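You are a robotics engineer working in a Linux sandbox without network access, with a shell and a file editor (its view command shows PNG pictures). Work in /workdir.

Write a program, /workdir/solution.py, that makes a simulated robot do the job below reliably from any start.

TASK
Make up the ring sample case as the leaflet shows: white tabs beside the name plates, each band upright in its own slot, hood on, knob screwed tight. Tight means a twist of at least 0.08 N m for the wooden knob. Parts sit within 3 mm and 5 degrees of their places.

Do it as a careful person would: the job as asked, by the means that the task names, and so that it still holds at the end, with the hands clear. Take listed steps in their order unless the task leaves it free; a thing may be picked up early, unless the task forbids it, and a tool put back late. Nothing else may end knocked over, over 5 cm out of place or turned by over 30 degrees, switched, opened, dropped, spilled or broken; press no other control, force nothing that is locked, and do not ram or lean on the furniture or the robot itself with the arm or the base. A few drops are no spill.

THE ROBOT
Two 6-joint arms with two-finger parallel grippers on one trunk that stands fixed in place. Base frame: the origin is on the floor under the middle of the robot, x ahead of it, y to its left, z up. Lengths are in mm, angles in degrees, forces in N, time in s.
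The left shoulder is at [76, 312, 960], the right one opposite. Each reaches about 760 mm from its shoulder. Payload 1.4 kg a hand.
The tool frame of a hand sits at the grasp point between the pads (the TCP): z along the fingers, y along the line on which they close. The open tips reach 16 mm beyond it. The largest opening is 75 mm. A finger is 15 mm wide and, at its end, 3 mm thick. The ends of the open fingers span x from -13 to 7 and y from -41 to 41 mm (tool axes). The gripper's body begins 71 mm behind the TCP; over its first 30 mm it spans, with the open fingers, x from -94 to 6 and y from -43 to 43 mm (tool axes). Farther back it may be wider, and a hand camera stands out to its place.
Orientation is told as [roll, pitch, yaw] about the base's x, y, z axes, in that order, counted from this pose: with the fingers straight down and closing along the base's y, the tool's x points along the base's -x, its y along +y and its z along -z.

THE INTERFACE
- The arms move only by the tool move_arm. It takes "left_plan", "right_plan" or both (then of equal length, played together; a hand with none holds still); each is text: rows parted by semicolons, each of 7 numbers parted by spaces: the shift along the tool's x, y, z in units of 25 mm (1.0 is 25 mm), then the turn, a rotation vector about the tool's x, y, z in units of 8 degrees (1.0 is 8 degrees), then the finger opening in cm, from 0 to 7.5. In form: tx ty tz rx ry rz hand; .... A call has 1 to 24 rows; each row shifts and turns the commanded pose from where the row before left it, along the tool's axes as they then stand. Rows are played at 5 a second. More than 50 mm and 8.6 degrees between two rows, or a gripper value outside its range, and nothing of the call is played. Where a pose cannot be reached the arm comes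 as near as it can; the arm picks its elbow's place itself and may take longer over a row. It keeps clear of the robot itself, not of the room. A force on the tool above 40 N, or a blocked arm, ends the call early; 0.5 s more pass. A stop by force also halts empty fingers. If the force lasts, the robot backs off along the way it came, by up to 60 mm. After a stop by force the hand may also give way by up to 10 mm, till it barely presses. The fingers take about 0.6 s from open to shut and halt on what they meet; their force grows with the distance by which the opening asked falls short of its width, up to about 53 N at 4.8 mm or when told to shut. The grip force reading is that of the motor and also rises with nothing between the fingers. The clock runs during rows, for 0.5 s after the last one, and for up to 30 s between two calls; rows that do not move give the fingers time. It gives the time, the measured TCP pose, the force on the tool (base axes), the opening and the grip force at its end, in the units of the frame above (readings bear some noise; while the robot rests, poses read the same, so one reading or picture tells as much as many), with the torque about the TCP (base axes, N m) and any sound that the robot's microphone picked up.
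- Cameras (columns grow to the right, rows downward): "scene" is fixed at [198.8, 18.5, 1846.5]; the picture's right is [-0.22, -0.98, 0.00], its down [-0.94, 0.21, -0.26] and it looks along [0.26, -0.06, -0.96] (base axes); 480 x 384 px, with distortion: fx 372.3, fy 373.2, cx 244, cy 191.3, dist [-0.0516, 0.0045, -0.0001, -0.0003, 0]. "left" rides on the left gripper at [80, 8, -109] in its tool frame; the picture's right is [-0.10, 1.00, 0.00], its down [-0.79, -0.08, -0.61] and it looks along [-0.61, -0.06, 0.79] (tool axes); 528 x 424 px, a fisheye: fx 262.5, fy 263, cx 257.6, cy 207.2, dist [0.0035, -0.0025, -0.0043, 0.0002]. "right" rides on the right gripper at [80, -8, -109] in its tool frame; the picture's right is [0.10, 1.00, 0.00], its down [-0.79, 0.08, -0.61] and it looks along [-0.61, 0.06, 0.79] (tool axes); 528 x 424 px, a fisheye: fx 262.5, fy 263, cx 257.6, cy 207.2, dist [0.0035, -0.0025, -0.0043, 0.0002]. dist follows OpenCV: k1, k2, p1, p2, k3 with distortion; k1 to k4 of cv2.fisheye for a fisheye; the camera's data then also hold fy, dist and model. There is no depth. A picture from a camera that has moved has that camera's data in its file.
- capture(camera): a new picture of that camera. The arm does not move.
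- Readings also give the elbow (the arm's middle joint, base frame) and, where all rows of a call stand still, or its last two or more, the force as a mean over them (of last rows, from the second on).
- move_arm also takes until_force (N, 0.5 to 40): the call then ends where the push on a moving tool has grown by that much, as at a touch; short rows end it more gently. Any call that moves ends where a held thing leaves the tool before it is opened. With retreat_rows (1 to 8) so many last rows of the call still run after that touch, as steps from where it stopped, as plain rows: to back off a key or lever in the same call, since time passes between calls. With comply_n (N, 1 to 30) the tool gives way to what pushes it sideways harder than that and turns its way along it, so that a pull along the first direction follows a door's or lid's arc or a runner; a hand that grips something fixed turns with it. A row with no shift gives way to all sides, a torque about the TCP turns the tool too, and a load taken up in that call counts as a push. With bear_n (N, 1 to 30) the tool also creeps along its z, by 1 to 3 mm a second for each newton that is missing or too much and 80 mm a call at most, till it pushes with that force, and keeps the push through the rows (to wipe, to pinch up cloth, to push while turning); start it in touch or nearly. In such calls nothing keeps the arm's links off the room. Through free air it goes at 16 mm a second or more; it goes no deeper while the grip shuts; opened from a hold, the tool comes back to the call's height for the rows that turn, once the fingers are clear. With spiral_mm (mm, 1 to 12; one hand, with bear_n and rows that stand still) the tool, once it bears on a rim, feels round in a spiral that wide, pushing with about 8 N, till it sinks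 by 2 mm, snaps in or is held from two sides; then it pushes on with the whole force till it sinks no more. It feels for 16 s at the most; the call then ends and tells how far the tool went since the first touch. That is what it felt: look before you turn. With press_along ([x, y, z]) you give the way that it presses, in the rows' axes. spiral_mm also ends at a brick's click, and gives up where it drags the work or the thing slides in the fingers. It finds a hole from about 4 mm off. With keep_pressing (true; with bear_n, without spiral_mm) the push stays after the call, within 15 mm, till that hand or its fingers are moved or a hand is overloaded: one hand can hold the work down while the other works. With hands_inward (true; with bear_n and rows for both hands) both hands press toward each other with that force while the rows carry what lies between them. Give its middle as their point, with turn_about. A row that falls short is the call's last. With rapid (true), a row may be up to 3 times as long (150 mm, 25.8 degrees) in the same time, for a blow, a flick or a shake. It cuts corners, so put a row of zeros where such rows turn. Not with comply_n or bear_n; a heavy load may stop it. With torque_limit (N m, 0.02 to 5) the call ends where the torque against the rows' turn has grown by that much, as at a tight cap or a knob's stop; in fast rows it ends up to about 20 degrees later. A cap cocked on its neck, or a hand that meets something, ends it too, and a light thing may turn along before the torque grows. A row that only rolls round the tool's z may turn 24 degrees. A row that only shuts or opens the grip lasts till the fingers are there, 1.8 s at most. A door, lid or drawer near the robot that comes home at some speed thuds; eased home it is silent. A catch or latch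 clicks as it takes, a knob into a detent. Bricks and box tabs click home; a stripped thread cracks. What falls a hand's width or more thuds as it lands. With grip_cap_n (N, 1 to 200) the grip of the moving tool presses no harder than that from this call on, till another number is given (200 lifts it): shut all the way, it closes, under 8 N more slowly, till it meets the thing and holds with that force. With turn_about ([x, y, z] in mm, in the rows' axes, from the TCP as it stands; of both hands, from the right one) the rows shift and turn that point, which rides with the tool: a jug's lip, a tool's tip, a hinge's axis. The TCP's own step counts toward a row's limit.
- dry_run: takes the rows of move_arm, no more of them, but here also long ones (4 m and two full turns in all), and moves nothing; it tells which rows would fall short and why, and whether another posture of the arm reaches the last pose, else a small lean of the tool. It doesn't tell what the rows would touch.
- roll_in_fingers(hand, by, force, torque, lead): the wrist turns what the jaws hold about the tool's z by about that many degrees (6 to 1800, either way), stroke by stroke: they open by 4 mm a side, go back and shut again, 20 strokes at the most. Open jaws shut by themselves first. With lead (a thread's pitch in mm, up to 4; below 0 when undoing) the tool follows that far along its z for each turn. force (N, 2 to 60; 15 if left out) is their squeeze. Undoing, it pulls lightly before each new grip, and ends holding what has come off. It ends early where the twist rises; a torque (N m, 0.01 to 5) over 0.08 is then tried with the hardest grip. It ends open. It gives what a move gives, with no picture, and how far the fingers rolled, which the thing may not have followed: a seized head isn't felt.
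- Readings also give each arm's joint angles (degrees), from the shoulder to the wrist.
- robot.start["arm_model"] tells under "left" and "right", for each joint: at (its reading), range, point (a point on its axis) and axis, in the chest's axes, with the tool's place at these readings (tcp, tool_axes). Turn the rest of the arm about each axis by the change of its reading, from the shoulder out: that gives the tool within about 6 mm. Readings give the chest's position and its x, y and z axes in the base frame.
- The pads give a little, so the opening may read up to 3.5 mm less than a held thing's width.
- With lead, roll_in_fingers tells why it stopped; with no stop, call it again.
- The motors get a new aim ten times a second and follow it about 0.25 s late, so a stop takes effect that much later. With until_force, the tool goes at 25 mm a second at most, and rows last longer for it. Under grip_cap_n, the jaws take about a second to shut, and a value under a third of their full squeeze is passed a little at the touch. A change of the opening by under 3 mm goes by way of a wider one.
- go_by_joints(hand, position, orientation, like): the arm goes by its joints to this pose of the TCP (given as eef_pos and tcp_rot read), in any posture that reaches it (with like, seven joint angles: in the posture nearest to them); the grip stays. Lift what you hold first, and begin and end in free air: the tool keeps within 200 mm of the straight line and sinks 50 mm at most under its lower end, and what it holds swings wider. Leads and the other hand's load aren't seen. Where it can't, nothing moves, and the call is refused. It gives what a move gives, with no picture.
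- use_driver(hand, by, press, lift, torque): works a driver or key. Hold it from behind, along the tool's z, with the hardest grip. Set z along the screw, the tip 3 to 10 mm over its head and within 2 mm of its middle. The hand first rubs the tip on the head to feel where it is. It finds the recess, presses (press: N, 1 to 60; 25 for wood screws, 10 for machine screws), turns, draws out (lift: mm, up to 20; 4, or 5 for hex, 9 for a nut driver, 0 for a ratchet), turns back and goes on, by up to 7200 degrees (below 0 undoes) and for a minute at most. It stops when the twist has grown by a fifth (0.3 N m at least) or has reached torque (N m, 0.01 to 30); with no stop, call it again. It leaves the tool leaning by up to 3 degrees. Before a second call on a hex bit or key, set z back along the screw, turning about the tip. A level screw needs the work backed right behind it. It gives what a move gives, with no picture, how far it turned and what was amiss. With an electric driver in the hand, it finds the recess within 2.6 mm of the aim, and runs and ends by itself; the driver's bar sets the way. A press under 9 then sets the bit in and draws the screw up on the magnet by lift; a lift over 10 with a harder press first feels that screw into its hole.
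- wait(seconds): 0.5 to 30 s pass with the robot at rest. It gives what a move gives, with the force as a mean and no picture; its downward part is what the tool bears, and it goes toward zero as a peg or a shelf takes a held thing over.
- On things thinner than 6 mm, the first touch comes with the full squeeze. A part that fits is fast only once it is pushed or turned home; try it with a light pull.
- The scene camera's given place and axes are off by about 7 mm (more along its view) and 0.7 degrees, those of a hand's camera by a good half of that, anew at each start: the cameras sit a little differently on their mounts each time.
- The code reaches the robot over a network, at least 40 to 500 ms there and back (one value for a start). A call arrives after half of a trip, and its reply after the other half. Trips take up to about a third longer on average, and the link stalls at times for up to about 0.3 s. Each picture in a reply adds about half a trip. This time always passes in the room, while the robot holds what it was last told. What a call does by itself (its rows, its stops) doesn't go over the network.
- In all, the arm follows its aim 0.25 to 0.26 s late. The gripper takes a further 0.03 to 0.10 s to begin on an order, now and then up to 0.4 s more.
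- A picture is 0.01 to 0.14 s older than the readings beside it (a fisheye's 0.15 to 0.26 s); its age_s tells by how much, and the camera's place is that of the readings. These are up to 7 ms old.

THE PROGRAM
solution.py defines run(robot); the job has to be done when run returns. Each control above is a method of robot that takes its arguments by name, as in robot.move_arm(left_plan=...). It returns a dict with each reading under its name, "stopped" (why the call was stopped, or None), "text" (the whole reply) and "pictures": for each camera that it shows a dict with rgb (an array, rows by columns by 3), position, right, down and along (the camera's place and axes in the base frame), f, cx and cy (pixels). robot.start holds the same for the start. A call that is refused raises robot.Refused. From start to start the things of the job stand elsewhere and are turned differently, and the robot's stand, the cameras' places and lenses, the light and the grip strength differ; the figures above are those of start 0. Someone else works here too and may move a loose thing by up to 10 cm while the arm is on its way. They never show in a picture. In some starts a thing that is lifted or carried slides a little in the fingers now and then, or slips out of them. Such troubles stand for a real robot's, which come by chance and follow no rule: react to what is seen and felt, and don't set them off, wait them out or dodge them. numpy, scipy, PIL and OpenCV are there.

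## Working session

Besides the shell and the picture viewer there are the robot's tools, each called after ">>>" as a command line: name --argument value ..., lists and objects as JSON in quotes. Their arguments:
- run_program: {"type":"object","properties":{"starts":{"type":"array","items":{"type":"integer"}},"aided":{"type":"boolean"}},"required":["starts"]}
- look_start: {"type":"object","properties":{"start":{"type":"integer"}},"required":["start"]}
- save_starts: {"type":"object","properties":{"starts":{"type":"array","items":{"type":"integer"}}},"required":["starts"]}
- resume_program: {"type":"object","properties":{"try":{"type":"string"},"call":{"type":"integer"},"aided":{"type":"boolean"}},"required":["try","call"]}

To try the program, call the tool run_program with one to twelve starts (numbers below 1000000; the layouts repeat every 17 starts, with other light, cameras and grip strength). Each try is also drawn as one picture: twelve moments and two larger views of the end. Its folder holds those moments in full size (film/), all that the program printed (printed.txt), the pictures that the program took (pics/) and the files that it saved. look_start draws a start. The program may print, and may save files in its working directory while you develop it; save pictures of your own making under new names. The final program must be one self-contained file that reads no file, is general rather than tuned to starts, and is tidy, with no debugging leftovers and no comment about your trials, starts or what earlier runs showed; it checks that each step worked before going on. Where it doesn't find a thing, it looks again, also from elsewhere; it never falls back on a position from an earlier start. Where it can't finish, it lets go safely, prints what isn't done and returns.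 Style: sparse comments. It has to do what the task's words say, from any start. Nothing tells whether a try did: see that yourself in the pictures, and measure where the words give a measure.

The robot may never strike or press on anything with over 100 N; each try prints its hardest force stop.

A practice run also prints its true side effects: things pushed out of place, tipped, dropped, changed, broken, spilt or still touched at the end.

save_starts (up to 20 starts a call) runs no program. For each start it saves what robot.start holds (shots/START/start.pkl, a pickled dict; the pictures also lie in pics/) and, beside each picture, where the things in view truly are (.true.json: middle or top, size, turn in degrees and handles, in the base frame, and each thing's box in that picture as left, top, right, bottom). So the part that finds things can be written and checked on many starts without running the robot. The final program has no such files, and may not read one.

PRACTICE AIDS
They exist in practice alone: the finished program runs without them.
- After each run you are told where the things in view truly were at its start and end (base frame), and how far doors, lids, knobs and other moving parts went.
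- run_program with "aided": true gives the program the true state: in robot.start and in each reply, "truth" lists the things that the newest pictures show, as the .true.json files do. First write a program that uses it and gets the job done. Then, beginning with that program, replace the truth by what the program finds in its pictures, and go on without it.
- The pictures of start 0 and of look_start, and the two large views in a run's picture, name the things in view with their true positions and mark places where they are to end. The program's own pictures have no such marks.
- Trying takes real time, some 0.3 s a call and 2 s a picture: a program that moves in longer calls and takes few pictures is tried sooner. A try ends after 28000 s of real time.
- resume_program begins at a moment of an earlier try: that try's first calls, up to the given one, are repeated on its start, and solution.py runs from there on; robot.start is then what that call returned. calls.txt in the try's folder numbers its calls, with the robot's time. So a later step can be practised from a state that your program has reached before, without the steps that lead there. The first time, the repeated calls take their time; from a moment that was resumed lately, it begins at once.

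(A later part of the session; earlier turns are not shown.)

```bash
cd /workdir; cat src/kin.py src/cam.py src/grip.py
```

```text
from functools import cache

import cv2
import numpy as np
from scipy import ndimage, optimize
from scipy.spatial import ConvexHull
from scipy.spatial.transform import Rotation


# ---------------------------------------------------------------- geometry

def rot(axis, degrees):
    axis = np.asarray(axis, float)
    return cv2.Rodrigues(axis / np.linalg.norm(axis) * np.radians(degrees))[0]


def rx(a):
    c, s = np.cos(np.radians(a)), np.sin(np.radians(a))
    return np.array([[1, 0, 0], [0, c, -s], [0, s, c]])


def ry(a):
    c, s = np.cos(np.radians(a)), np.sin(np.radians(a))
    return np.array([[c, 0, s], [0, 1, 0], [-s, 0, c]])


def rz(a):
    c, s = np.cos(np.radians(a)), np.sin(np.radians(a))
    return np.array([[c, -s, 0], [s, c, 0], [0, 0, 1]])


def pose(p=(0, 0, 0), R=None):
    T = np.eye(4)
    T[:3, 3] = p
    if R is not None:
        T[:3, :3] = R
    return T


def inv(T):
    return pose(-T[:3, :3].T @ T[:3, 3], T[:3, :3].T)


def apply(T, points):
    return np.asarray(points, float) @ T[:3, :3].T + T[:3, 3]


def rotvec(R):
    return Rotation.from_matrix(R).as_rotvec(degrees=True)


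def from_rotvec(v):
    return cv2.Rodrigues(np.radians(np.asarray(v, float)))[0]


def wrap(a):
    return (a + 180.0) % 360.0 - 180.0


def heading(T):
    return np.degrees(np.arctan2(T[1, 0], T[0, 0]))


def shifted(T, d):
    return pose(T[:3, 3] + d, T[:3, :3])


def raised(T, height):
    return shifted(T, [0, 0, height])


def about(point, R):
    return pose(point - R @ point, R)


DOWN = np.diag([-1.0, 1.0, -1.0])
UP = np.array([0.0, 0.0, 1.0])


def from_rpy(rpy):
    return rz(rpy[2]) @ ry(rpy[1]) @ rx(rpy[0]) @ DOWN


def to_rpy(R):
    return Rotation.from_matrix(R @ DOWN).as_euler("xyz", degrees=True)


# -------------------------------------------------------------- kinematics
# Joint vectors here have the same sense on both arms: slew, shoulder, elbow,
# wrist pitch, wrist lean, wrist roll.

SHOULDER = {"left": np.array([60.0, 300.0, 960.0]), "right": np.array([60.0, -300.0, 960.0])}
JOINT_SIGN = {"left": np.array([-1, 1, 1, 1, 1, 1]), "right": np.array([1, 1, 1, 1, -1, -1])}
JOINT_ZERO = np.array([0, 0, 0, 0, 90, 0])
Q_MIN = np.array([-140.0, -80, 15, -85, -85, -116])
Q_MAX = np.array([140.0, 115, 170, 85, 85, 116])
UPPER_ARM, FOREARM, WRIST, STRETCH = 264.0, float(np.hypot(245, 60)), 74.0, 510.0
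FOREARM_BEND = float(np.degrees(np.arctan2(60, 245)))
WRIST_TO_TCP = np.array([-44.0, 0.0, -166.3])


def chain(side, q):
    """Tool pose, and a point on the axis and the axis of each joint."""
    R0 = rz(q[0])
    p1 = SHOULDER[side] + 20 * R0[:, 0]
    p2 = p1 + UPPER_ARM * (R0 @ ry(q[1]))[:, 2]
    p3 = p2 + FOREARM * (R0 @ ry(q[1] + q[2] - FOREARM_BEND))[:, 2]
    R3 = R0 @ ry(q[1] + q[2] + q[3] - 180)
    p4 = p3 - WRIST * R3[:, 2]
    R5 = R3 @ rx(q[4]) @ rz(q[5])
    points = np.array([SHOULDER[side], p1, p2, p3, p4, p4])
    axes = np.array([UP, R0[:, 1], R0[:, 1], R0[:, 1], R3[:, 0], R5[:, 2]])
    return pose(p4 + R5 @ WRIST_TO_TCP, R5 @ DOWN), points, axes


def forward(side, q):
    return chain(side, q)[0]


def inverse(side, T):
    """Elbow-up joint vectors of tool poses, and about how many degrees of outward lean each lacks."""
    R5 = T[..., :3, :3] @ DOWN
    x, y, z = np.moveaxis(T[..., :3, 3] - R5 @ WRIST_TO_TCP - SHOULDER[side], -1, 0)
    slew = np.arctan2(y, x)
    c, s = np.cos(slew)[..., None], np.sin(slew)[..., None]
    ahead, across = c * R5[..., 0, :] + s * R5[..., 1, :], c * R5[..., 1, :] - s * R5[..., 0, :]
    pitch, roll = np.arctan2(ahead[..., 2], R5[..., 2, 2]), np.arctan2(across[..., 0], across[..., 1])
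    r, h = np.hypot(x, y) - 20 + WRIST * np.sin(pitch), z + WRIST * np.cos(pitch)
    bend = np.arccos(np.clip((r * r + h * h - UPPER_ARM ** 2 - FOREARM ** 2) / (2 * UPPER_ARM * FOREARM), -1, 0.99))
    shoulder = np.arctan2(r, h) - np.arctan2(FOREARM * np.sin(bend), UPPER_ARM + FOREARM * np.cos(bend))
    elbow = bend + np.radians(FOREARM_BEND)
    q = np.degrees(np.stack([slew, shoulder, elbow, pitch + np.pi - shoulder - elbow,
                             np.arcsin(np.clip(-across[..., 2], -1, 1)), roll], -1))
    return q, np.maximum((np.hypot(r, h) - STRETCH) / 4.4, (q[..., 3] - Q_MAX[3]) / 2)


# ---------------------------------------------------------------- pictures

class Picture:
    """One camera frame with its lens model; `reported` is the camera pose that came with it."""

    def __init__(self, data):
        self.rgb = np.asarray(data["rgb"], np.float32)
        self.height, self.width = self.rgb.shape[:2]
        self.focal = np.array([data["f"], data.get("fy", data["f"])], float)
        self.centre = np.array([data["cx"], data["cy"]], float)
        self.dist = np.append(np.asarray(data.get("dist", []), float), np.zeros(5))
        self.fisheye = data.get("model") == "fisheye"
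        u, _, vt = np.linalg.svd(np.array([data["right"], data["down"], data["along"]], float).T)
        self.reported = pose(data["position"], u @ vt)
        self.usable = np.zeros((self.height, self.width), np.uint8)
        self.usable[3:-3, 3:-3] = 1
        if self.fisheye:
            v, u = np.indices(self.usable.shape)
            self.usable[np.hypot(u - self.centre[0], v - self.centre[1]) > 1.02 * self.focal[0]] = 0

    def _radial(self, r):
        k, r2 = self.dist, r * r
        if self.fisheye:
            return 1 + r2 * (k[0] + r2 * (k[1] + r2 * (k[2] + r2 * k[3])))
        return 1 + r2 * (k[0] + r2 * k[1])

    def project(self, P):
        """Pixels of points given in the camera's frame."""
        P = np.asarray(P, float)
        side = np.maximum(np.hypot(P[..., 0], P[..., 1]), 1e-9)
        angle = np.arctan2(side, P[..., 2])
        r = angle if self.fisheye else np.tan(np.minimum(angle, 1.4))
        r = r * self._radial(np.minimum(r, 1.6))
        return P[..., :2] * (r / side)[..., None] * self.focal + self.centre

    def rays(self, pixels):
        xy = (np.asarray(pixels, float) - self.centre) / self.focal
        seen = np.maximum(np.linalg.norm(xy, axis=-1), 1e-9)
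        r = seen
        for _ in range(5):
            r = seen / self._radial(np.minimum(r, 1.6))
        angle = r if self.fisheye else np.arctan(r)
        return np.concatenate([xy * (np.sin(angle) / seen)[..., None], np.cos(angle)[..., None]], -1)

    def sample(self, pixels, image=None, how=cv2.INTER_LINEAR):
        image = self.rgb if image is None else image
        pixels = np.asarray(pixels, np.float32)
        flat = pixels.reshape(-1, 2)
        grid = np.pad(flat, ((0, 512 - len(flat) % 512), (0, 0))).reshape(-1, 512, 2)
        values = cv2.remap(image, grid, None, how, borderMode=cv2.BORDER_REPLICATE)
        return values.reshape((-1,) + image.shape[2:])[:len(flat)].reshape(pixels.shape[:-1] + image.shape[2:])

    def sees(self, pixels):
        return self.sample(pixels, self.usable, cv2.INTER_NEAREST) > 0

    def profiles(self, pixels, normals, reach):
        """Colours across edges, at half-pixel steps up to `reach` pixels to either side."""
        steps = np.arange(-2 * reach, 2 * reach + 1) / 2.0
        along = normals[:, ::-1] * [1, -1]
        grid = pixels[:, None, None] + steps[:, None, None] * normals[:, None, None] \
            + np.array([-1.2, 0, 1.2])[:, None] * along[:, None, None]
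        return steps, self.sample(grid, how=cv2.INTER_CUBIC).mean(2)


def peaks(steps, response, count):
    """Offsets and heights of the strongest local maxima in each row."""
    a, b, c = response[:, :-2], response[:, 1:-1], response[:, 2:]
    height = np.where((b > a) & (b >= c), b, 0)
    best = np.argsort(-height, axis=1)[:, :count]
    a, b, c, height = (np.take_along_axis(v, best, 1) for v in (a, b, c, height))
    fine = np.clip(0.5 * (a - c) / np.minimum(a - 2 * b + c, -1e-6), -0.5, 0.5)
    return steps[best + 1] + fine * (steps[1] - steps[0]), height


def slope(profile, blur=1.4):
    return 2 * ndimage.gaussian_filter1d(profile, blur, axis=1, order=1, mode="nearest")


def twist(x):
    return pose(x[:3], from_rotvec(x[3:]))


def edge_geometry(picture, P, tangents):
    """Pixels and unit normals of edge points, and the normal's pixel shift per mm of the point."""
    pixels = picture.project(P)
    J = np.stack([picture.project(P + 0.05 * e) - pixels for e in np.eye(3)], -1) / 0.05
    t = np.einsum("nij,nj->ni", J, tangents)
    normals = t[:, ::-1] * [1, -1] / np.maximum(np.linalg.norm(t, axis=1), 1e-9)[:, None]
    return pixels, normals, np.einsum("ni,nij->nj", normals, J)


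# ----------------------------------------------------------------- gripper
# Outline of a finger as its camera sees it: tool x, distance from the pad, tool z.

FINGER_OUTLINE = np.array([[-48.65, 2.16, -33.53], [-17.1, -0.03, 1.02], [-3, -0.03, 16.81], [7.89, -0.03, 12.55],
                           [7.89, 1.75, 12.55], [8.41, 6.31, -14.62], [7.79, 22.47, -51.63]])
TIP = 16.8
CAMERA_MOUNT = {"left": pose([80, 8, -110], from_rotvec([-28.42, -31.35, 91.79])),
                "right": pose([80, -8, -110], from_rotvec([-30.54, -27.70, 81.13]))}


def finger_edges(gap, outline=FINGER_OUTLINE):
    points, tangents = [], []
    for side in (1, -1):
        corners = (outline + [0, gap / 2, 0]) * [1, side, 1]
        for k, count in enumerate((11, 4, 2, 1, 6, 13)):
            if k > 2 or gap > 28:
                t = (np.arange(count)[:, None] + 1) / (count + 1)
                points.append(corners[k] + t * (corners[k + 1] - corners[k]))
                tangents.append(np.tile(side * (corners[k + 1] - corners[k]), (count, 1)))
    return np.vstack(points), np.vstack(tangents)


def finger_matches(picture, mount, reach, outline=FINGER_OUTLINE):
    points, tangents = finger_edges(picture.gap, outline)
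    P = apply(inv(mount), points)
    pixels, normals, J = edge_geometry(picture, P, tangents @ mount[:3, :3])
    steps, profile = picture.profiles(pixels, normals, reach)
    green = profile[..., 1]
    dark = np.median(picture.sample(pixels - 6 * normals)[:, 1])
    from_finger = np.roll(green, 4, axis=1) < 1.6 * dark + 10
    offset, height = peaks(steps, slope(green) * (0.1 + from_finger), 1)
    near = np.abs(steps - offset) < 1.3
    offset, height = peaks(steps, np.where(near, slope(green), -1.0), 1)
    return pixels, normals, np.hstack([J, np.radians(np.cross(P, J))]), offset[:, 0], height[:, 0]


def find_mount(side, pictures):
    """Where the camera sits on the hand, from the fingers' outline in its pictures."""
    mount = CAMERA_MOUNT[side]
    for span, step, width in ((9, 1.5, 3.0), (2, 0.5, 1.5)):
        line = np.arange(-span, span + 0.1, step)
        shifts = np.stack(np.meshgrid(line, line, 2 * line), -1).reshape(-1, 3)
        score = 0
        for picture in pictures:
            points, tangents = finger_edges(picture.gap)
            P = apply(inv(mount), points)
            normals = edge_geometry(picture, P, tangents @ mount[:3, :3])[1]
            pixels = picture.project(P - shifts[:, None])
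            green = np.log(picture.rgb[..., 1] + 10)
            inside = picture.sample(pixels - width * normals, green)
            contrast = picture.sample(pixels + width * normals, green) - inside
            score = score + np.clip(contrast, -0.3, 0.6).sum(1)
        mount = mount @ pose(shifts[np.argmax(score)])
    stiffness = np.diag(1 / np.array([3, 3, 7, 0.25, 0.25, 0.25]) ** 2)
    for scale in (2, 1, 0.5, 0.4, 0.4):
        away = inv(CAMERA_MOUNT[side]) @ mount
        H, g = stiffness.copy(), -stiffness @ np.append(away[:3, 3], rotvec(away[:3, :3]))
        for picture in pictures:
            _, _, J, offset, height = finger_matches(picture, mount, 5)
            weight = 2 * (height > 3) / (1 + (offset / scale) ** 2) ** 2
            H += J.T @ (J * weight[:, None])
            g -= J.T @ (offset * weight)
        mount = mount @ twist(np.linalg.solve(H, g))
    return mount


def corners(lo, hi):
    return np.array([[x, y, z] for x in (lo[0], hi[0]) for y in (lo[1], hi[1]) for z in (lo[2], hi[2])], float)


def mask_gripper(picture, mount):
    finger = np.vstack([FINGER_OUTLINE, [[8, 29, -62], [8, 29, -76], [8, 1, -76], [-90, 2, -62], [-90, 29, -62]]])
    parts = [(finger + [0, picture.gap / 2, 0]) * [1, side, 1] for side in (1, -1)]
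    parts += [corners((-94, y, -130), (8, y + 16, -57)) for y in range(-48, 48, 16)]
    mask = np.zeros_like(picture.usable)
    for part in parts:
        pixels = np.round(picture.project(apply(inv(mount), part))).astype(np.int32)
        cv2.fillConvexPoly(mask, cv2.convexHull(pixels), 1)
    picture.usable[cv2.dilate(mask, np.ones((5, 5), np.uint8)) > 0] = 0
```

```bash
cd /workdir; cat src/shapes.py src/parts.py src/world.py
```

```text
# ------------------------------------------------------- colours and shapes
# Colours hold for pictures that are balanced on the table's colour.

TABLE = 740.0
COLOURS = {"table": (100, 122, 96), "deck": (180, 150, 94), "walnut": (76, 62, 43), "slot": (56, 44, 26),
           "green": (24, 85, 53), "red": (110, 25, 33), "blue": (24, 38, 95), "tab": (205, 205, 182),
           "hollow": (8, 10, 10), "rack": (55, 59, 55), "strip": (128, 99, 58), "rose": (195, 130, 95),
           "yellow": (165, 132, 38), "white": (160, 163, 150), "knob": (76, 58, 40), "brass": (165, 136, 52),
           "glass": (104, 124, 108)}
PAINT = {name: k for k, name in enumerate(COLOURS)}
PALETTE = np.array(list(COLOURS.values()), float)
SIDE_SHADE = 0.55


def tint(rgb):
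    return (rgb - rgb.mean(-1, keepdims=True)) / (rgb.sum(-1, keepdims=True) + 20)


class Block:
    """A box with pockets (x0, x1, y0, y1, floor height, floor colour, wall colour) in its top."""

    def __init__(self, lo, hi, colour, pockets=()):
        self.lo, self.hi = np.array(lo, float), np.array(hi, float)
        self.colour, self.pockets = colour, pockets
        self.vertices = corners(lo, hi)

        def loop(x0, x1, y0, y1, z):
            c = [(x0, y0, z), (x1, y0, z), (x1, y1, z), (x0, y1, z)]
            return [(c[k], c[(k + 1) % 4]) for k in range(4)]

        top, foot = (loop(lo[0], hi[0], lo[1], hi[1], z) for z in (hi[2], lo[2]))
        rims = [s for pocket in pockets for s in loop(*pocket[:4], hi[2])]
        segments = np.array(top + rims + foot + [(a[0], b[0]) for a, b in zip(top, foot)], float)
        counts = [max(1, round(np.linalg.norm(b - a) ** 0.7 / 1.3) - 1) for a, b in segments]
        t = np.concatenate([(np.arange(n) + 1) / (n + 1) for n in counts])
        index = np.repeat(np.arange(len(segments)), counts)
        tangents = (segments[:, 1] - segments[:, 0])[index]
        self._edges = segments[index, 0] + t[:, None] * tangents, tangents, index

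    def edges(self, eye):
        """Points on the edges, their directions and the number of the edge that each lies on."""
        return self._edges

    def cast(self, origin, rays):
        """Distance, colour index and shading of where each ray meets the block."""
        a, b = (self.lo - origin) / rays, (self.hi - origin) / rays
        enter = np.minimum(a, b)
        distance = enter.max(1)
        distance[(distance > np.maximum(a, b).min(1)) | (distance < 0)] = np.inf
        level = enter.argmax(1) == 2
        paint = np.full(len(rays), PAINT[self.colour])
        on_top = np.flatnonzero(level & np.isfinite(distance) & (rays[:, 2] < 0))
        x, y = (origin[:2] + distance[on_top, None] * rays[on_top, :2]).T
        for x0, x1, y0, y1, floor, floor_colour, wall_colour in self.pockets:
            k = on_top[(x > x0) & (x < x1) & (y > y0) & (y < y1)]
            leave = np.maximum(([x0, y0, floor] - origin) / rays[k], ([x1, y1, self.hi[2]] - origin) / rays[k])
            distance[k], level[k] = leave.min(1), leave.argmin(1) == 2
            paint[k] = np.where(level[k], PAINT[floor_colour], PAINT[wall_colour])
        return distance, paint, np.where(level, 1.0, SIDE_SHADE)


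class Round:
    """A convex turned solid, given by (radius, height) pairs."""

    def __init__(self, profile, colour, turned=np.eye(3)):
        angles = np.radians(np.arange(0, 360, 10))
        self.vertices = np.array([[r * np.cos(a), r * np.sin(a), z] for r, z in profile for a in angles]) @ turned.T
        self.colour, self.lo, self.hi = colour, self.vertices.min(0), self.vertices.max(0)
        self.hull = ConvexHull(self.vertices)
        self.planes = np.unique(self.hull.equations.round(6), axis=0)

    def edges(self, eye):
        front = self.hull.equations @ np.append(eye, 1) > 0
        face, k = np.nonzero(front[:, None] & ~front[self.hull.neighbors])
        a, b = (self.vertices[self.hull.simplices[face, (k + j) % 3]] for j in (1, 2))
        return (a + b) / 2, b - a, (a + b > self.lo + self.hi) @ [1, 2, 4]

    def cast(self, origin, rays):
        rate = rays @ self.planes[:, :3].T
        t = -(self.planes @ np.append(origin, 1)) / rate
        distance = np.where(rate < 0, t, 0).max(1)
        distance[distance > np.where(rate > 0, t, np.inf).min(1)] = np.inf
        return distance, np.full(len(rays), PAINT[self.colour]), np.full(len(rays), 0.85)


class Shape:
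    def __init__(self, *solids):
        self.solids = solids
        self.vertices = np.vstack([solid.vertices for solid in solids])
        self.lo, self.hi = self.vertices.min(0), self.vertices.max(0)
        self.middle, self.radius = (self.lo + self.hi) / 2, np.linalg.norm(self.hi - self.lo) / 2
        self.colour = solids[0].colour


def cast(scene, rays, through_glass=True):
    """Distance, colour index and colour along rays, for (shape, pose in the camera's frame) pairs."""
    distance = np.full(len(rays), np.inf)
    paint, shade = np.zeros(len(rays), int), np.ones(len(rays))
    for shape, T in scene:
        middle = apply(T, shape.middle)
        near = np.flatnonzero(middle @ middle - (rays @ middle) ** 2 < shape.radius ** 2)
        if not len(near):
            continue
        origin, local = inv(T)[:3, 3], rays[near] @ T[:3, :3] + 1e-12
        for solid in shape.solids:
            if not (through_glass and solid.colour == "glass"):
                d, p, s = solid.cast(origin, local)
                nearer = d < distance[near]
                k = near[nearer]
                distance[k], paint[k], shade[k] = d[nearer], p[nearer], s[nearer]
    return distance, paint, PALETTE[paint] * shade[:, None]


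def table_gain(picture, camera):
    """The factors on the picture's channels that give the table its standard colour, if it shows."""
    x, y = np.meshgrid(np.arange(200, 720, 8.0), np.arange(-480, 560, 8.0))
    pixels = picture.project(apply(inv(camera), np.stack([x, y, 0 * x + TABLE], -1).reshape(-1, 3)))
    colours = picture.sample(pixels[picture.sees(pixels)])
    r, g, b = np.log(colours + 1).T
    like = (g - r > 0.04) & (g - r < 0.55) & (g - b > 0.02) & (g - b < 0.6) & (2 * g - r - b > 0.27) & (g > 3.4)
    if like.sum() < 30:
        return None
    colours = colours[like]
    return PALETTE[0] / np.median(colours[colours[:, 1] >= np.percentile(colours[:, 1], 35)], 0)


class Matches:
    """Edge points of one solid with the places where the picture may show each of them."""

    def __init__(self, picture, solid, T, scene, reach):
        points, tangents, segment = solid.edges(inv(T)[:3, 3])
        P = apply(T, points)
        pixels, normals, _ = edge_geometry(picture, P, tangents @ T[:3, :3].T)
        k = np.flatnonzero(picture.sees(pixels + 2 * normals) & picture.sees(pixels - 2 * normals))
        length = np.linalg.norm(P[k], axis=1)
        k = k[cast(scene, P[k] / length[:, None])[0] > length - 1.0]
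        if solid.colour == "glass":
            eye = inv(T)[:3, 3]
            outer = (points[k] < solid.lo + 0.1) & (eye < solid.lo) | (points[k] > solid.hi - 0.1) & (eye > solid.hi)
            k = k[outer.any(1) & (tangents[k, 2] == 0)]
            self.offsets, self.quality = self._brass_lines(*picture.profiles(pixels[k], normals[k], reach + 1))
            self.trust = np.ones(len(k))
        else:
            beside = pixels[k] + np.array([-2.4, -0.4, 0.4, 2.4])[:, None, None] * normals[k]
            _, paint, colour = cast(scene, picture.rays(beside.reshape(-1, 2)))
            paint, colour = paint.reshape(4, len(k)), colour.reshape(4, len(k), 3)
            step = colour[2] - colour[1]
            size = np.linalg.norm(step, axis=1)
            crowding = np.maximum(*(((colour[j + 1] - colour[j]) * step).sum(1) for j in (0, 2)))
            keep = (size > 30) & (crowding < 0.4 * size ** 2)
            k, paint, colour = k[keep], paint[1:3, keep], colour[1:3, keep]
            crease = paint[0] == paint[1]
            plain = crease | (paint == PAINT["hollow"]).any(0)
            self.offsets, self.quality = self._steps(*picture.profiles(pixels[k], normals[k], reach + 1), colour, plain)
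            self.trust = np.where(crease, 0.4, 1.0)
        self.picture, self.points, self.normals, self.pixels = picture, points[k], normals[k], pixels[k]
        self.variance = 0.3 + 0.06 * np.bincount(segment[k])[segment[k]]

    @staticmethod
    def _brass_lines(steps, profile):
        ridge = -4 * ndimage.gaussian_filter1d(profile[..., 0] - profile[..., 2], 1.8, axis=1, order=2, mode="nearest")
        offsets, height = peaks(steps, ridge, 3)
        return offsets, np.clip(height / 6, 0, 1) ** 2

    @staticmethod
    def _steps(steps, profile, colour, plain):
        """Edges like the expected step; where the tint should change, a shadow's edge does not count."""
        step, turn = colour[1] - colour[0], tint(colour[1]) - tint(colour[0])
        size, turn_size = np.linalg.norm(step, axis=1)[:, None], np.linalg.norm(turn, axis=1)[:, None]
        change = slope(profile)
        strength = np.linalg.norm(change, axis=2)
        aligned = np.clip(2.5 * np.einsum("nsc,nc->ns", change, step / size) / (strength + 1e-6) - 0.7, 0, 1)
        tinted = np.einsum("nsc,nc->ns", slope(tint(profile), 2.4), turn / (turn_size ** 2 + 1e-9))
        tinted = np.clip(9 * tinted - 0.35, 0, 1)
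        clear_turn = (turn_size > 0.05) | (colour == PALETTE[0]).all(2).any(0)[:, None]
        gate = np.where(clear_turn & ~plain[:, None], tinted * (0.7 + 0.3 * aligned), aligned)
        offsets, height = peaks(steps, strength, 6)
        gate = np.take_along_axis(gate, np.round(2 * (offsets - steps[0])).astype(int), 1)
        return offsets, gate * np.clip(height / (0.08 * size + 3), 0, 1) ** 2

    def residuals(self, T, scale):
        """Pixel misses, their weights, the points in the camera's frame and the misses' gradients."""
        P = apply(T, self.points)
        across = (self.picture.project(P + 0.05 * np.eye(4, 3)[:, None]) - self.pixels) * self.normals
        across = across.sum(2)
        miss = self.offsets - across[3][:, None]
        weight = self.quality / (1 + (miss / scale) ** 2) ** 2
        best = np.arange(len(P)), weight.argmax(1)
        return miss[best], weight[best] * self.trust, P, (across[:3] - across[3]).T / 0.05


# ------------------------------------------------------------------- parts
# A part's frame has z up as the part stands in the case, and y across its thin side.
# The case's x runs from the plate slots along the pockets.

ROWS = {"white": 47.5, "yellow": 0.0, "rose": -47.5}
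VELVET = {"white": "green", "yellow": "red", "rose": "blue"}
BAND_WIDTH = {"wide": 8.0, "medium": 5.5, "narrow": 3.0}
BAND_SLOT = {"wide": 40.0, "medium": 0.0, "narrow": -40.0}
POCKET_X, PLATE_X, FLOOR, DECK, COLLAR = 19.3, -65.55, 12.0, 20.0, 48.5
RACK_SLOTS = [(x, y) for x in (-58, 0, 58) for y in (-42, 0, 42)]
STRIP_SLOTS = (-48, 0, 48)

CASE = Shape(Block((-90, -75, FLOOR), (90, 75, DECK), "deck",
                   [(POCKET_X - 61.2, POCKET_X + 61.2, y - 16, y + 16, FLOOR, "walnut", "deck") for y in ROWS.values()]
                   + [(PLATE_X - 15.7, PLATE_X + 15.7, y - 2.6, y + 2.6, FLOOR, "slot", "slot") for y in ROWS.values()]),
             Block((-100, -86, 0), (100, 86, FLOOR), "walnut"))
RACK = Shape(Block((-82, -56, 0), (82, 56, 14), "rack"))
STRIP = Shape(Block((-72, -16, 0), (72, 16, 14), "strip"))
HOOD = Shape(Block((-93, -78, 0), (93, 78, 45.3), "glass"), Round([(10, 46.5), (10, COLLAR)], "brass"),
             Round([(3, COLLAR), (3, 57)], "brass"))
KNOB = Shape(Round([(8, 8), (13, 11.5), (13, 21.3), (12.2, 23), (10.3, 24)], "knob"), Round([(7.8, 0), (7.8, 8)], "knob"))


def bar_shape(colour):
    slots = [(BAND_SLOT[size] - width / 2 - 0.5, BAND_SLOT[size] + width / 2 + 0.5, -11.2, 11.2, 10, "hollow", "hollow")
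             for size, width in BAND_WIDTH.items()]
    return Shape(Block((-60, -15, 0), (60, 15, 20), colour, [(-58.3, -47.8, -11.3, 11.3, 19.99, "tab", "tab")] + slots))


def plate_shape(metal):
    return Shape(Block((-15, -2, 0), (15, 2, 28), metal))


def band_shape(metal, width):
    return Shape(Round([(9.8, -width / 2), (10.5, -width / 5), (10.5, width / 5), (9.8, width / 2)], metal, rx(90)))


class Kind:
    """How one kind of part is handled.

    grips: (tool pose in the part, width, cost); twins: the turns that leave the part as it is;
    rim: how deep it enters its seat; lean: the tilt that it bears on the way in; force: the squeeze.
    """

    def __init__(self, grips, twins, rim, lean, force):
        self.grips, self.widths, self.costs = (np.array(column) for column in zip(*grips))
        self.twins = np.array([pose(R=R) for R in twins])
        self.rim, self.lean, self.force = rim, lean, force


def grips(point, beyond, width, frames, pitches, cost=0.0):
    """Grips whose tips pass the point by about `beyond`, closing along the y of one of the frames."""
    return [(pose(point, frame @ ry(pitch) @ DOWN) @ pose([-0.5, 0, beyond - short - TIP]), width, cost + 3 * short)
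            for frame in frames for pitch in pitches for short in (0, 2, 4)]


ACROSS, LENGTHWISE = (rz(0), rz(180)), (rz(90), rz(270))
BAR_KIND = Kind([grip for x in (-40, -20, 0, 20, 40)
                 for grip in grips([x, 0, 10], 0, 30, ACROSS, range(-50, 41, 5), x * x / 50)], [rz(0)], 8, 4, 25)
PLATE_KIND = Kind(grips([0, 0, 14], 1, 4, ACROSS, range(-50, 41, 5))
                  + grips([0, 0, 14], 1, 30, LENGTHWISE, range(-50, 41, 5), 60), [rz(0)], 8, 10, 20)
HOOD_KIND = Kind(grips([0, 0, COLLAR], -0.7, 6, [rz(a) for a in range(0, 360, 15)], range(-40, 21, 5)), ACROSS, 8, 2, 200)
KNOB_KIND = Kind(grips([0, 0, 16.5], 8, 26, [rz(0)], range(-50, 41, 5)), [rz(a) for a in range(0, 360, 10)], 8.5, 2, 14)


def band_kind(width):
    return Kind(grips([0, 0, 0], 0.5, width, [rz(0)], [0]) + grips([0, 0, 0], 1.5, 21, [rz(90)], range(-50, 41, 5), 80),
                [frame @ ry(a) for frame in ACROSS for a in range(0, 360, 6)], 9.5, 13, 15)


# ------------------------------------------------------------- world model

def adjoint(T):
    """Turns a small twist in the frame T into one in the base frame."""
    R = T[:3, :3]
    return np.block([[R, np.radians(np.cross(T[:3, 3], R.T).T)], [np.zeros((3, 3)), R]])


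def planar(shift, turn):
    return np.array([shift, shift, 0, 0, 0, turn], float)


class Body:
    """A thing whose pose is estimated relative to what carries it: the table, another body or a hand."""

    def __init__(self, world, name, shape):
        self.world, self.name, self.shape = world, name, shape
        self.block = world.add(np.zeros(6))
        self.parent = self.rest = None
        world.bodies.append(self)

    def put(self, parent, rest, sigma):
        self.parent, self.rest = parent, rest
        self.world.fade(self.block, 0, sigma)

    def forget(self):
        self.parent = self.rest = None

    def loosen(self, sigma):
        self.world.P[self.block, self.block] += np.diag(np.square(sigma))

    @property
    def known(self):
        return self.rest is not None and (self.parent is None or self.parent.known)

    @property
    def carriers(self):
        """The body itself and the bodies under it, down to the one on the table."""
        return [self] + (self.parent.carriers if isinstance(self.parent, Body) else [])

    @property
    def local(self):
        return self.rest @ twist(self.world.x[self.block])

    @property
    def pose(self):
        return self.parent.pose @ self.local if self.parent else self.local

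    @property
    def middle(self):
        return apply(self.pose, self.shape.middle)

    def sensitivity(self):
        S = self.parent.sensitivity() if self.parent else np.zeros((6, len(self.world.x)))
        S[:, self.block] = adjoint(self.pose)
        return S


class World:
    """A Kalman filter over the arms' calibration and the poses of all things, fed by edges in pictures."""

    def __init__(self):
        self.x, self.P = np.zeros(0), np.zeros((0, 0))
        self.bodies = []

    def add(self, sigma):
        block = slice(len(self.x), len(self.x) + len(sigma))
        self.x, self.P = np.pad(self.x, (0, len(sigma))), np.pad(self.P, (0, len(sigma)))
        self.fade(block, 0, sigma)
        return block

    def fade(self, block, keep, sigma):
        self.x[block] *= keep
        self.P.T[:, block] *= keep
        self.P[:, block] *= keep
        self.P[block, block] += np.diag((1 - np.square(keep)) * np.square(sigma))

    def scene(self, camera, without=()):
        return [(body.shape, inv(camera) @ body.pose) for body in self.bodies if body.known and body not in without]

    def _solve(self, prior, H, g):
        P = np.linalg.solve(np.eye(len(prior)) + self.P @ H, self.P)
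        self.x = prior + P @ (g + H @ (self.x - prior))
        return (P + P.T) / 2

    def _offset(self, arm, body):
        """The gradient of the body's twist in the camera's frame."""
        return adjoint(inv(arm.camera)) @ (body.sensitivity() - arm.sensitivity())

    def spread(self, arm, body):
        """The angle, in radians, by which the body's outline may be off as the camera sees it."""
        G, middle = self._offset(arm, body), apply(inv(arm.camera), body.middle)
        swing = np.cross(middle, G[:3].T + np.radians(np.cross(G[3:].T, middle))).T / (middle @ middle)
        G = np.vstack([swing, np.radians(G[3:]) * 0.7 * body.shape.radius / np.linalg.norm(middle)])
        return np.sqrt(np.linalg.eigvalsh(G @ self.P @ G.T)[-1])

    def sighted(self, arm, body, T):
        """Take in that the body appears at T; false if the uncertainty is too small to explain that."""
        point = apply(T, body.shape.middle)
        ray, S = point - arm.camera[:3, 3], body.sensitivity() - arm.sensitivity()
        shift = S[:3] + np.radians(np.cross(S[3:].T, point)).T
        G = np.vstack([shift[:2] - np.outer(ray[:2] / ray[2], shift[2]), S[5]])
        miss = np.append((point - body.middle)[:2], rotvec(T[:3, :3] @ body.pose[:3, :3].T)[2])
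        weight = np.linalg.inv(G @ self.P @ G.T + np.diag([16, 16, 25]))
        if miss @ weight @ miss > 14:
            return False
        gain = self.P @ G.T @ weight
        self.x, self.P = self.x + gain @ miss, self.P - gain @ G @ self.P
        return True

    def save(self):
        return self.x.copy(), self.P.copy(), [(body.parent, body.rest) for body in self.bodies]

    def restore(self, saved):
        self.x, self.P = saved[0].copy(), saved[1].copy()
        for body, place in zip(self.bodies, saved[2]):
            body.parent, body.rest = place

    def fit(self, arm, picture, bodies):
        """Bring the bodies' edges onto the picture's; tells for each how well it fits, if enough of it shows."""
        prior = self.x.copy()
        widest = {body: np.clip(2.5 * picture.focal[0] * self.spread(arm, body) + 3, 5, 22) for body in bodies}
        for share in (1, 0.55, 0.3, 0) if max(widest.values()) > 10 else (1, 0.5, 0):
            camera = arm.camera
            scene = self.scene(camera)
            reach = {body: max(3, round(share * widest[body])) for body in bodies}
            matches = {body: [Matches(picture, solid, inv(camera) @ body.pose, scene, reach[body])
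                              for solid in body.shape.solids] for body in bodies}
            offsets = {body: self._offset(arm, body) for body in bodies}
            for tightness in (0.8, 0.55, 0.4, 0.3):
                H, g, camera = np.zeros_like(self.P), np.zeros_like(self.x), arm.camera
                for body in bodies:
                    T, G, scale = inv(camera) @ body.pose, offsets[body], tightness * reach[body]
                    for match in matches[body]:
                        miss, weight, P, J = match.residuals(T, scale)
                        J = np.hstack([J, np.radians(np.cross(P, J))])
                        weighted = J.T * weight / (match.variance * max(1, scale))
                        H += G.T @ (weighted @ J) @ G
                        g += G.T @ (weighted @ miss)
                covariance = self._solve(prior, H, g)
        self.P = covariance
        return {body: self._agreement(matches[body], inv(arm.camera) @ body.pose) for body in bodies
                if sum(len(match.points) for match in matches[body]) > 5 + 0.3 * body.shape.radius}

    @staticmethod
    def _agreement(matches, T):
        """The share of edge points that found their edge, along the direction in which it is least."""
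        found, sought = 1.2 * np.eye(2), 2 * np.eye(2)
        for match in matches:
            _, weight, _, J = match.residuals(T, 1.5)
            J = J[:, :2] / np.linalg.norm(J[:, :2], axis=1, keepdims=True)
            found += J.T * weight @ J
            sought += J.T * match.trust @ J
        return np.linalg.eigvals(np.linalg.solve(sought, found)).real.min()
```

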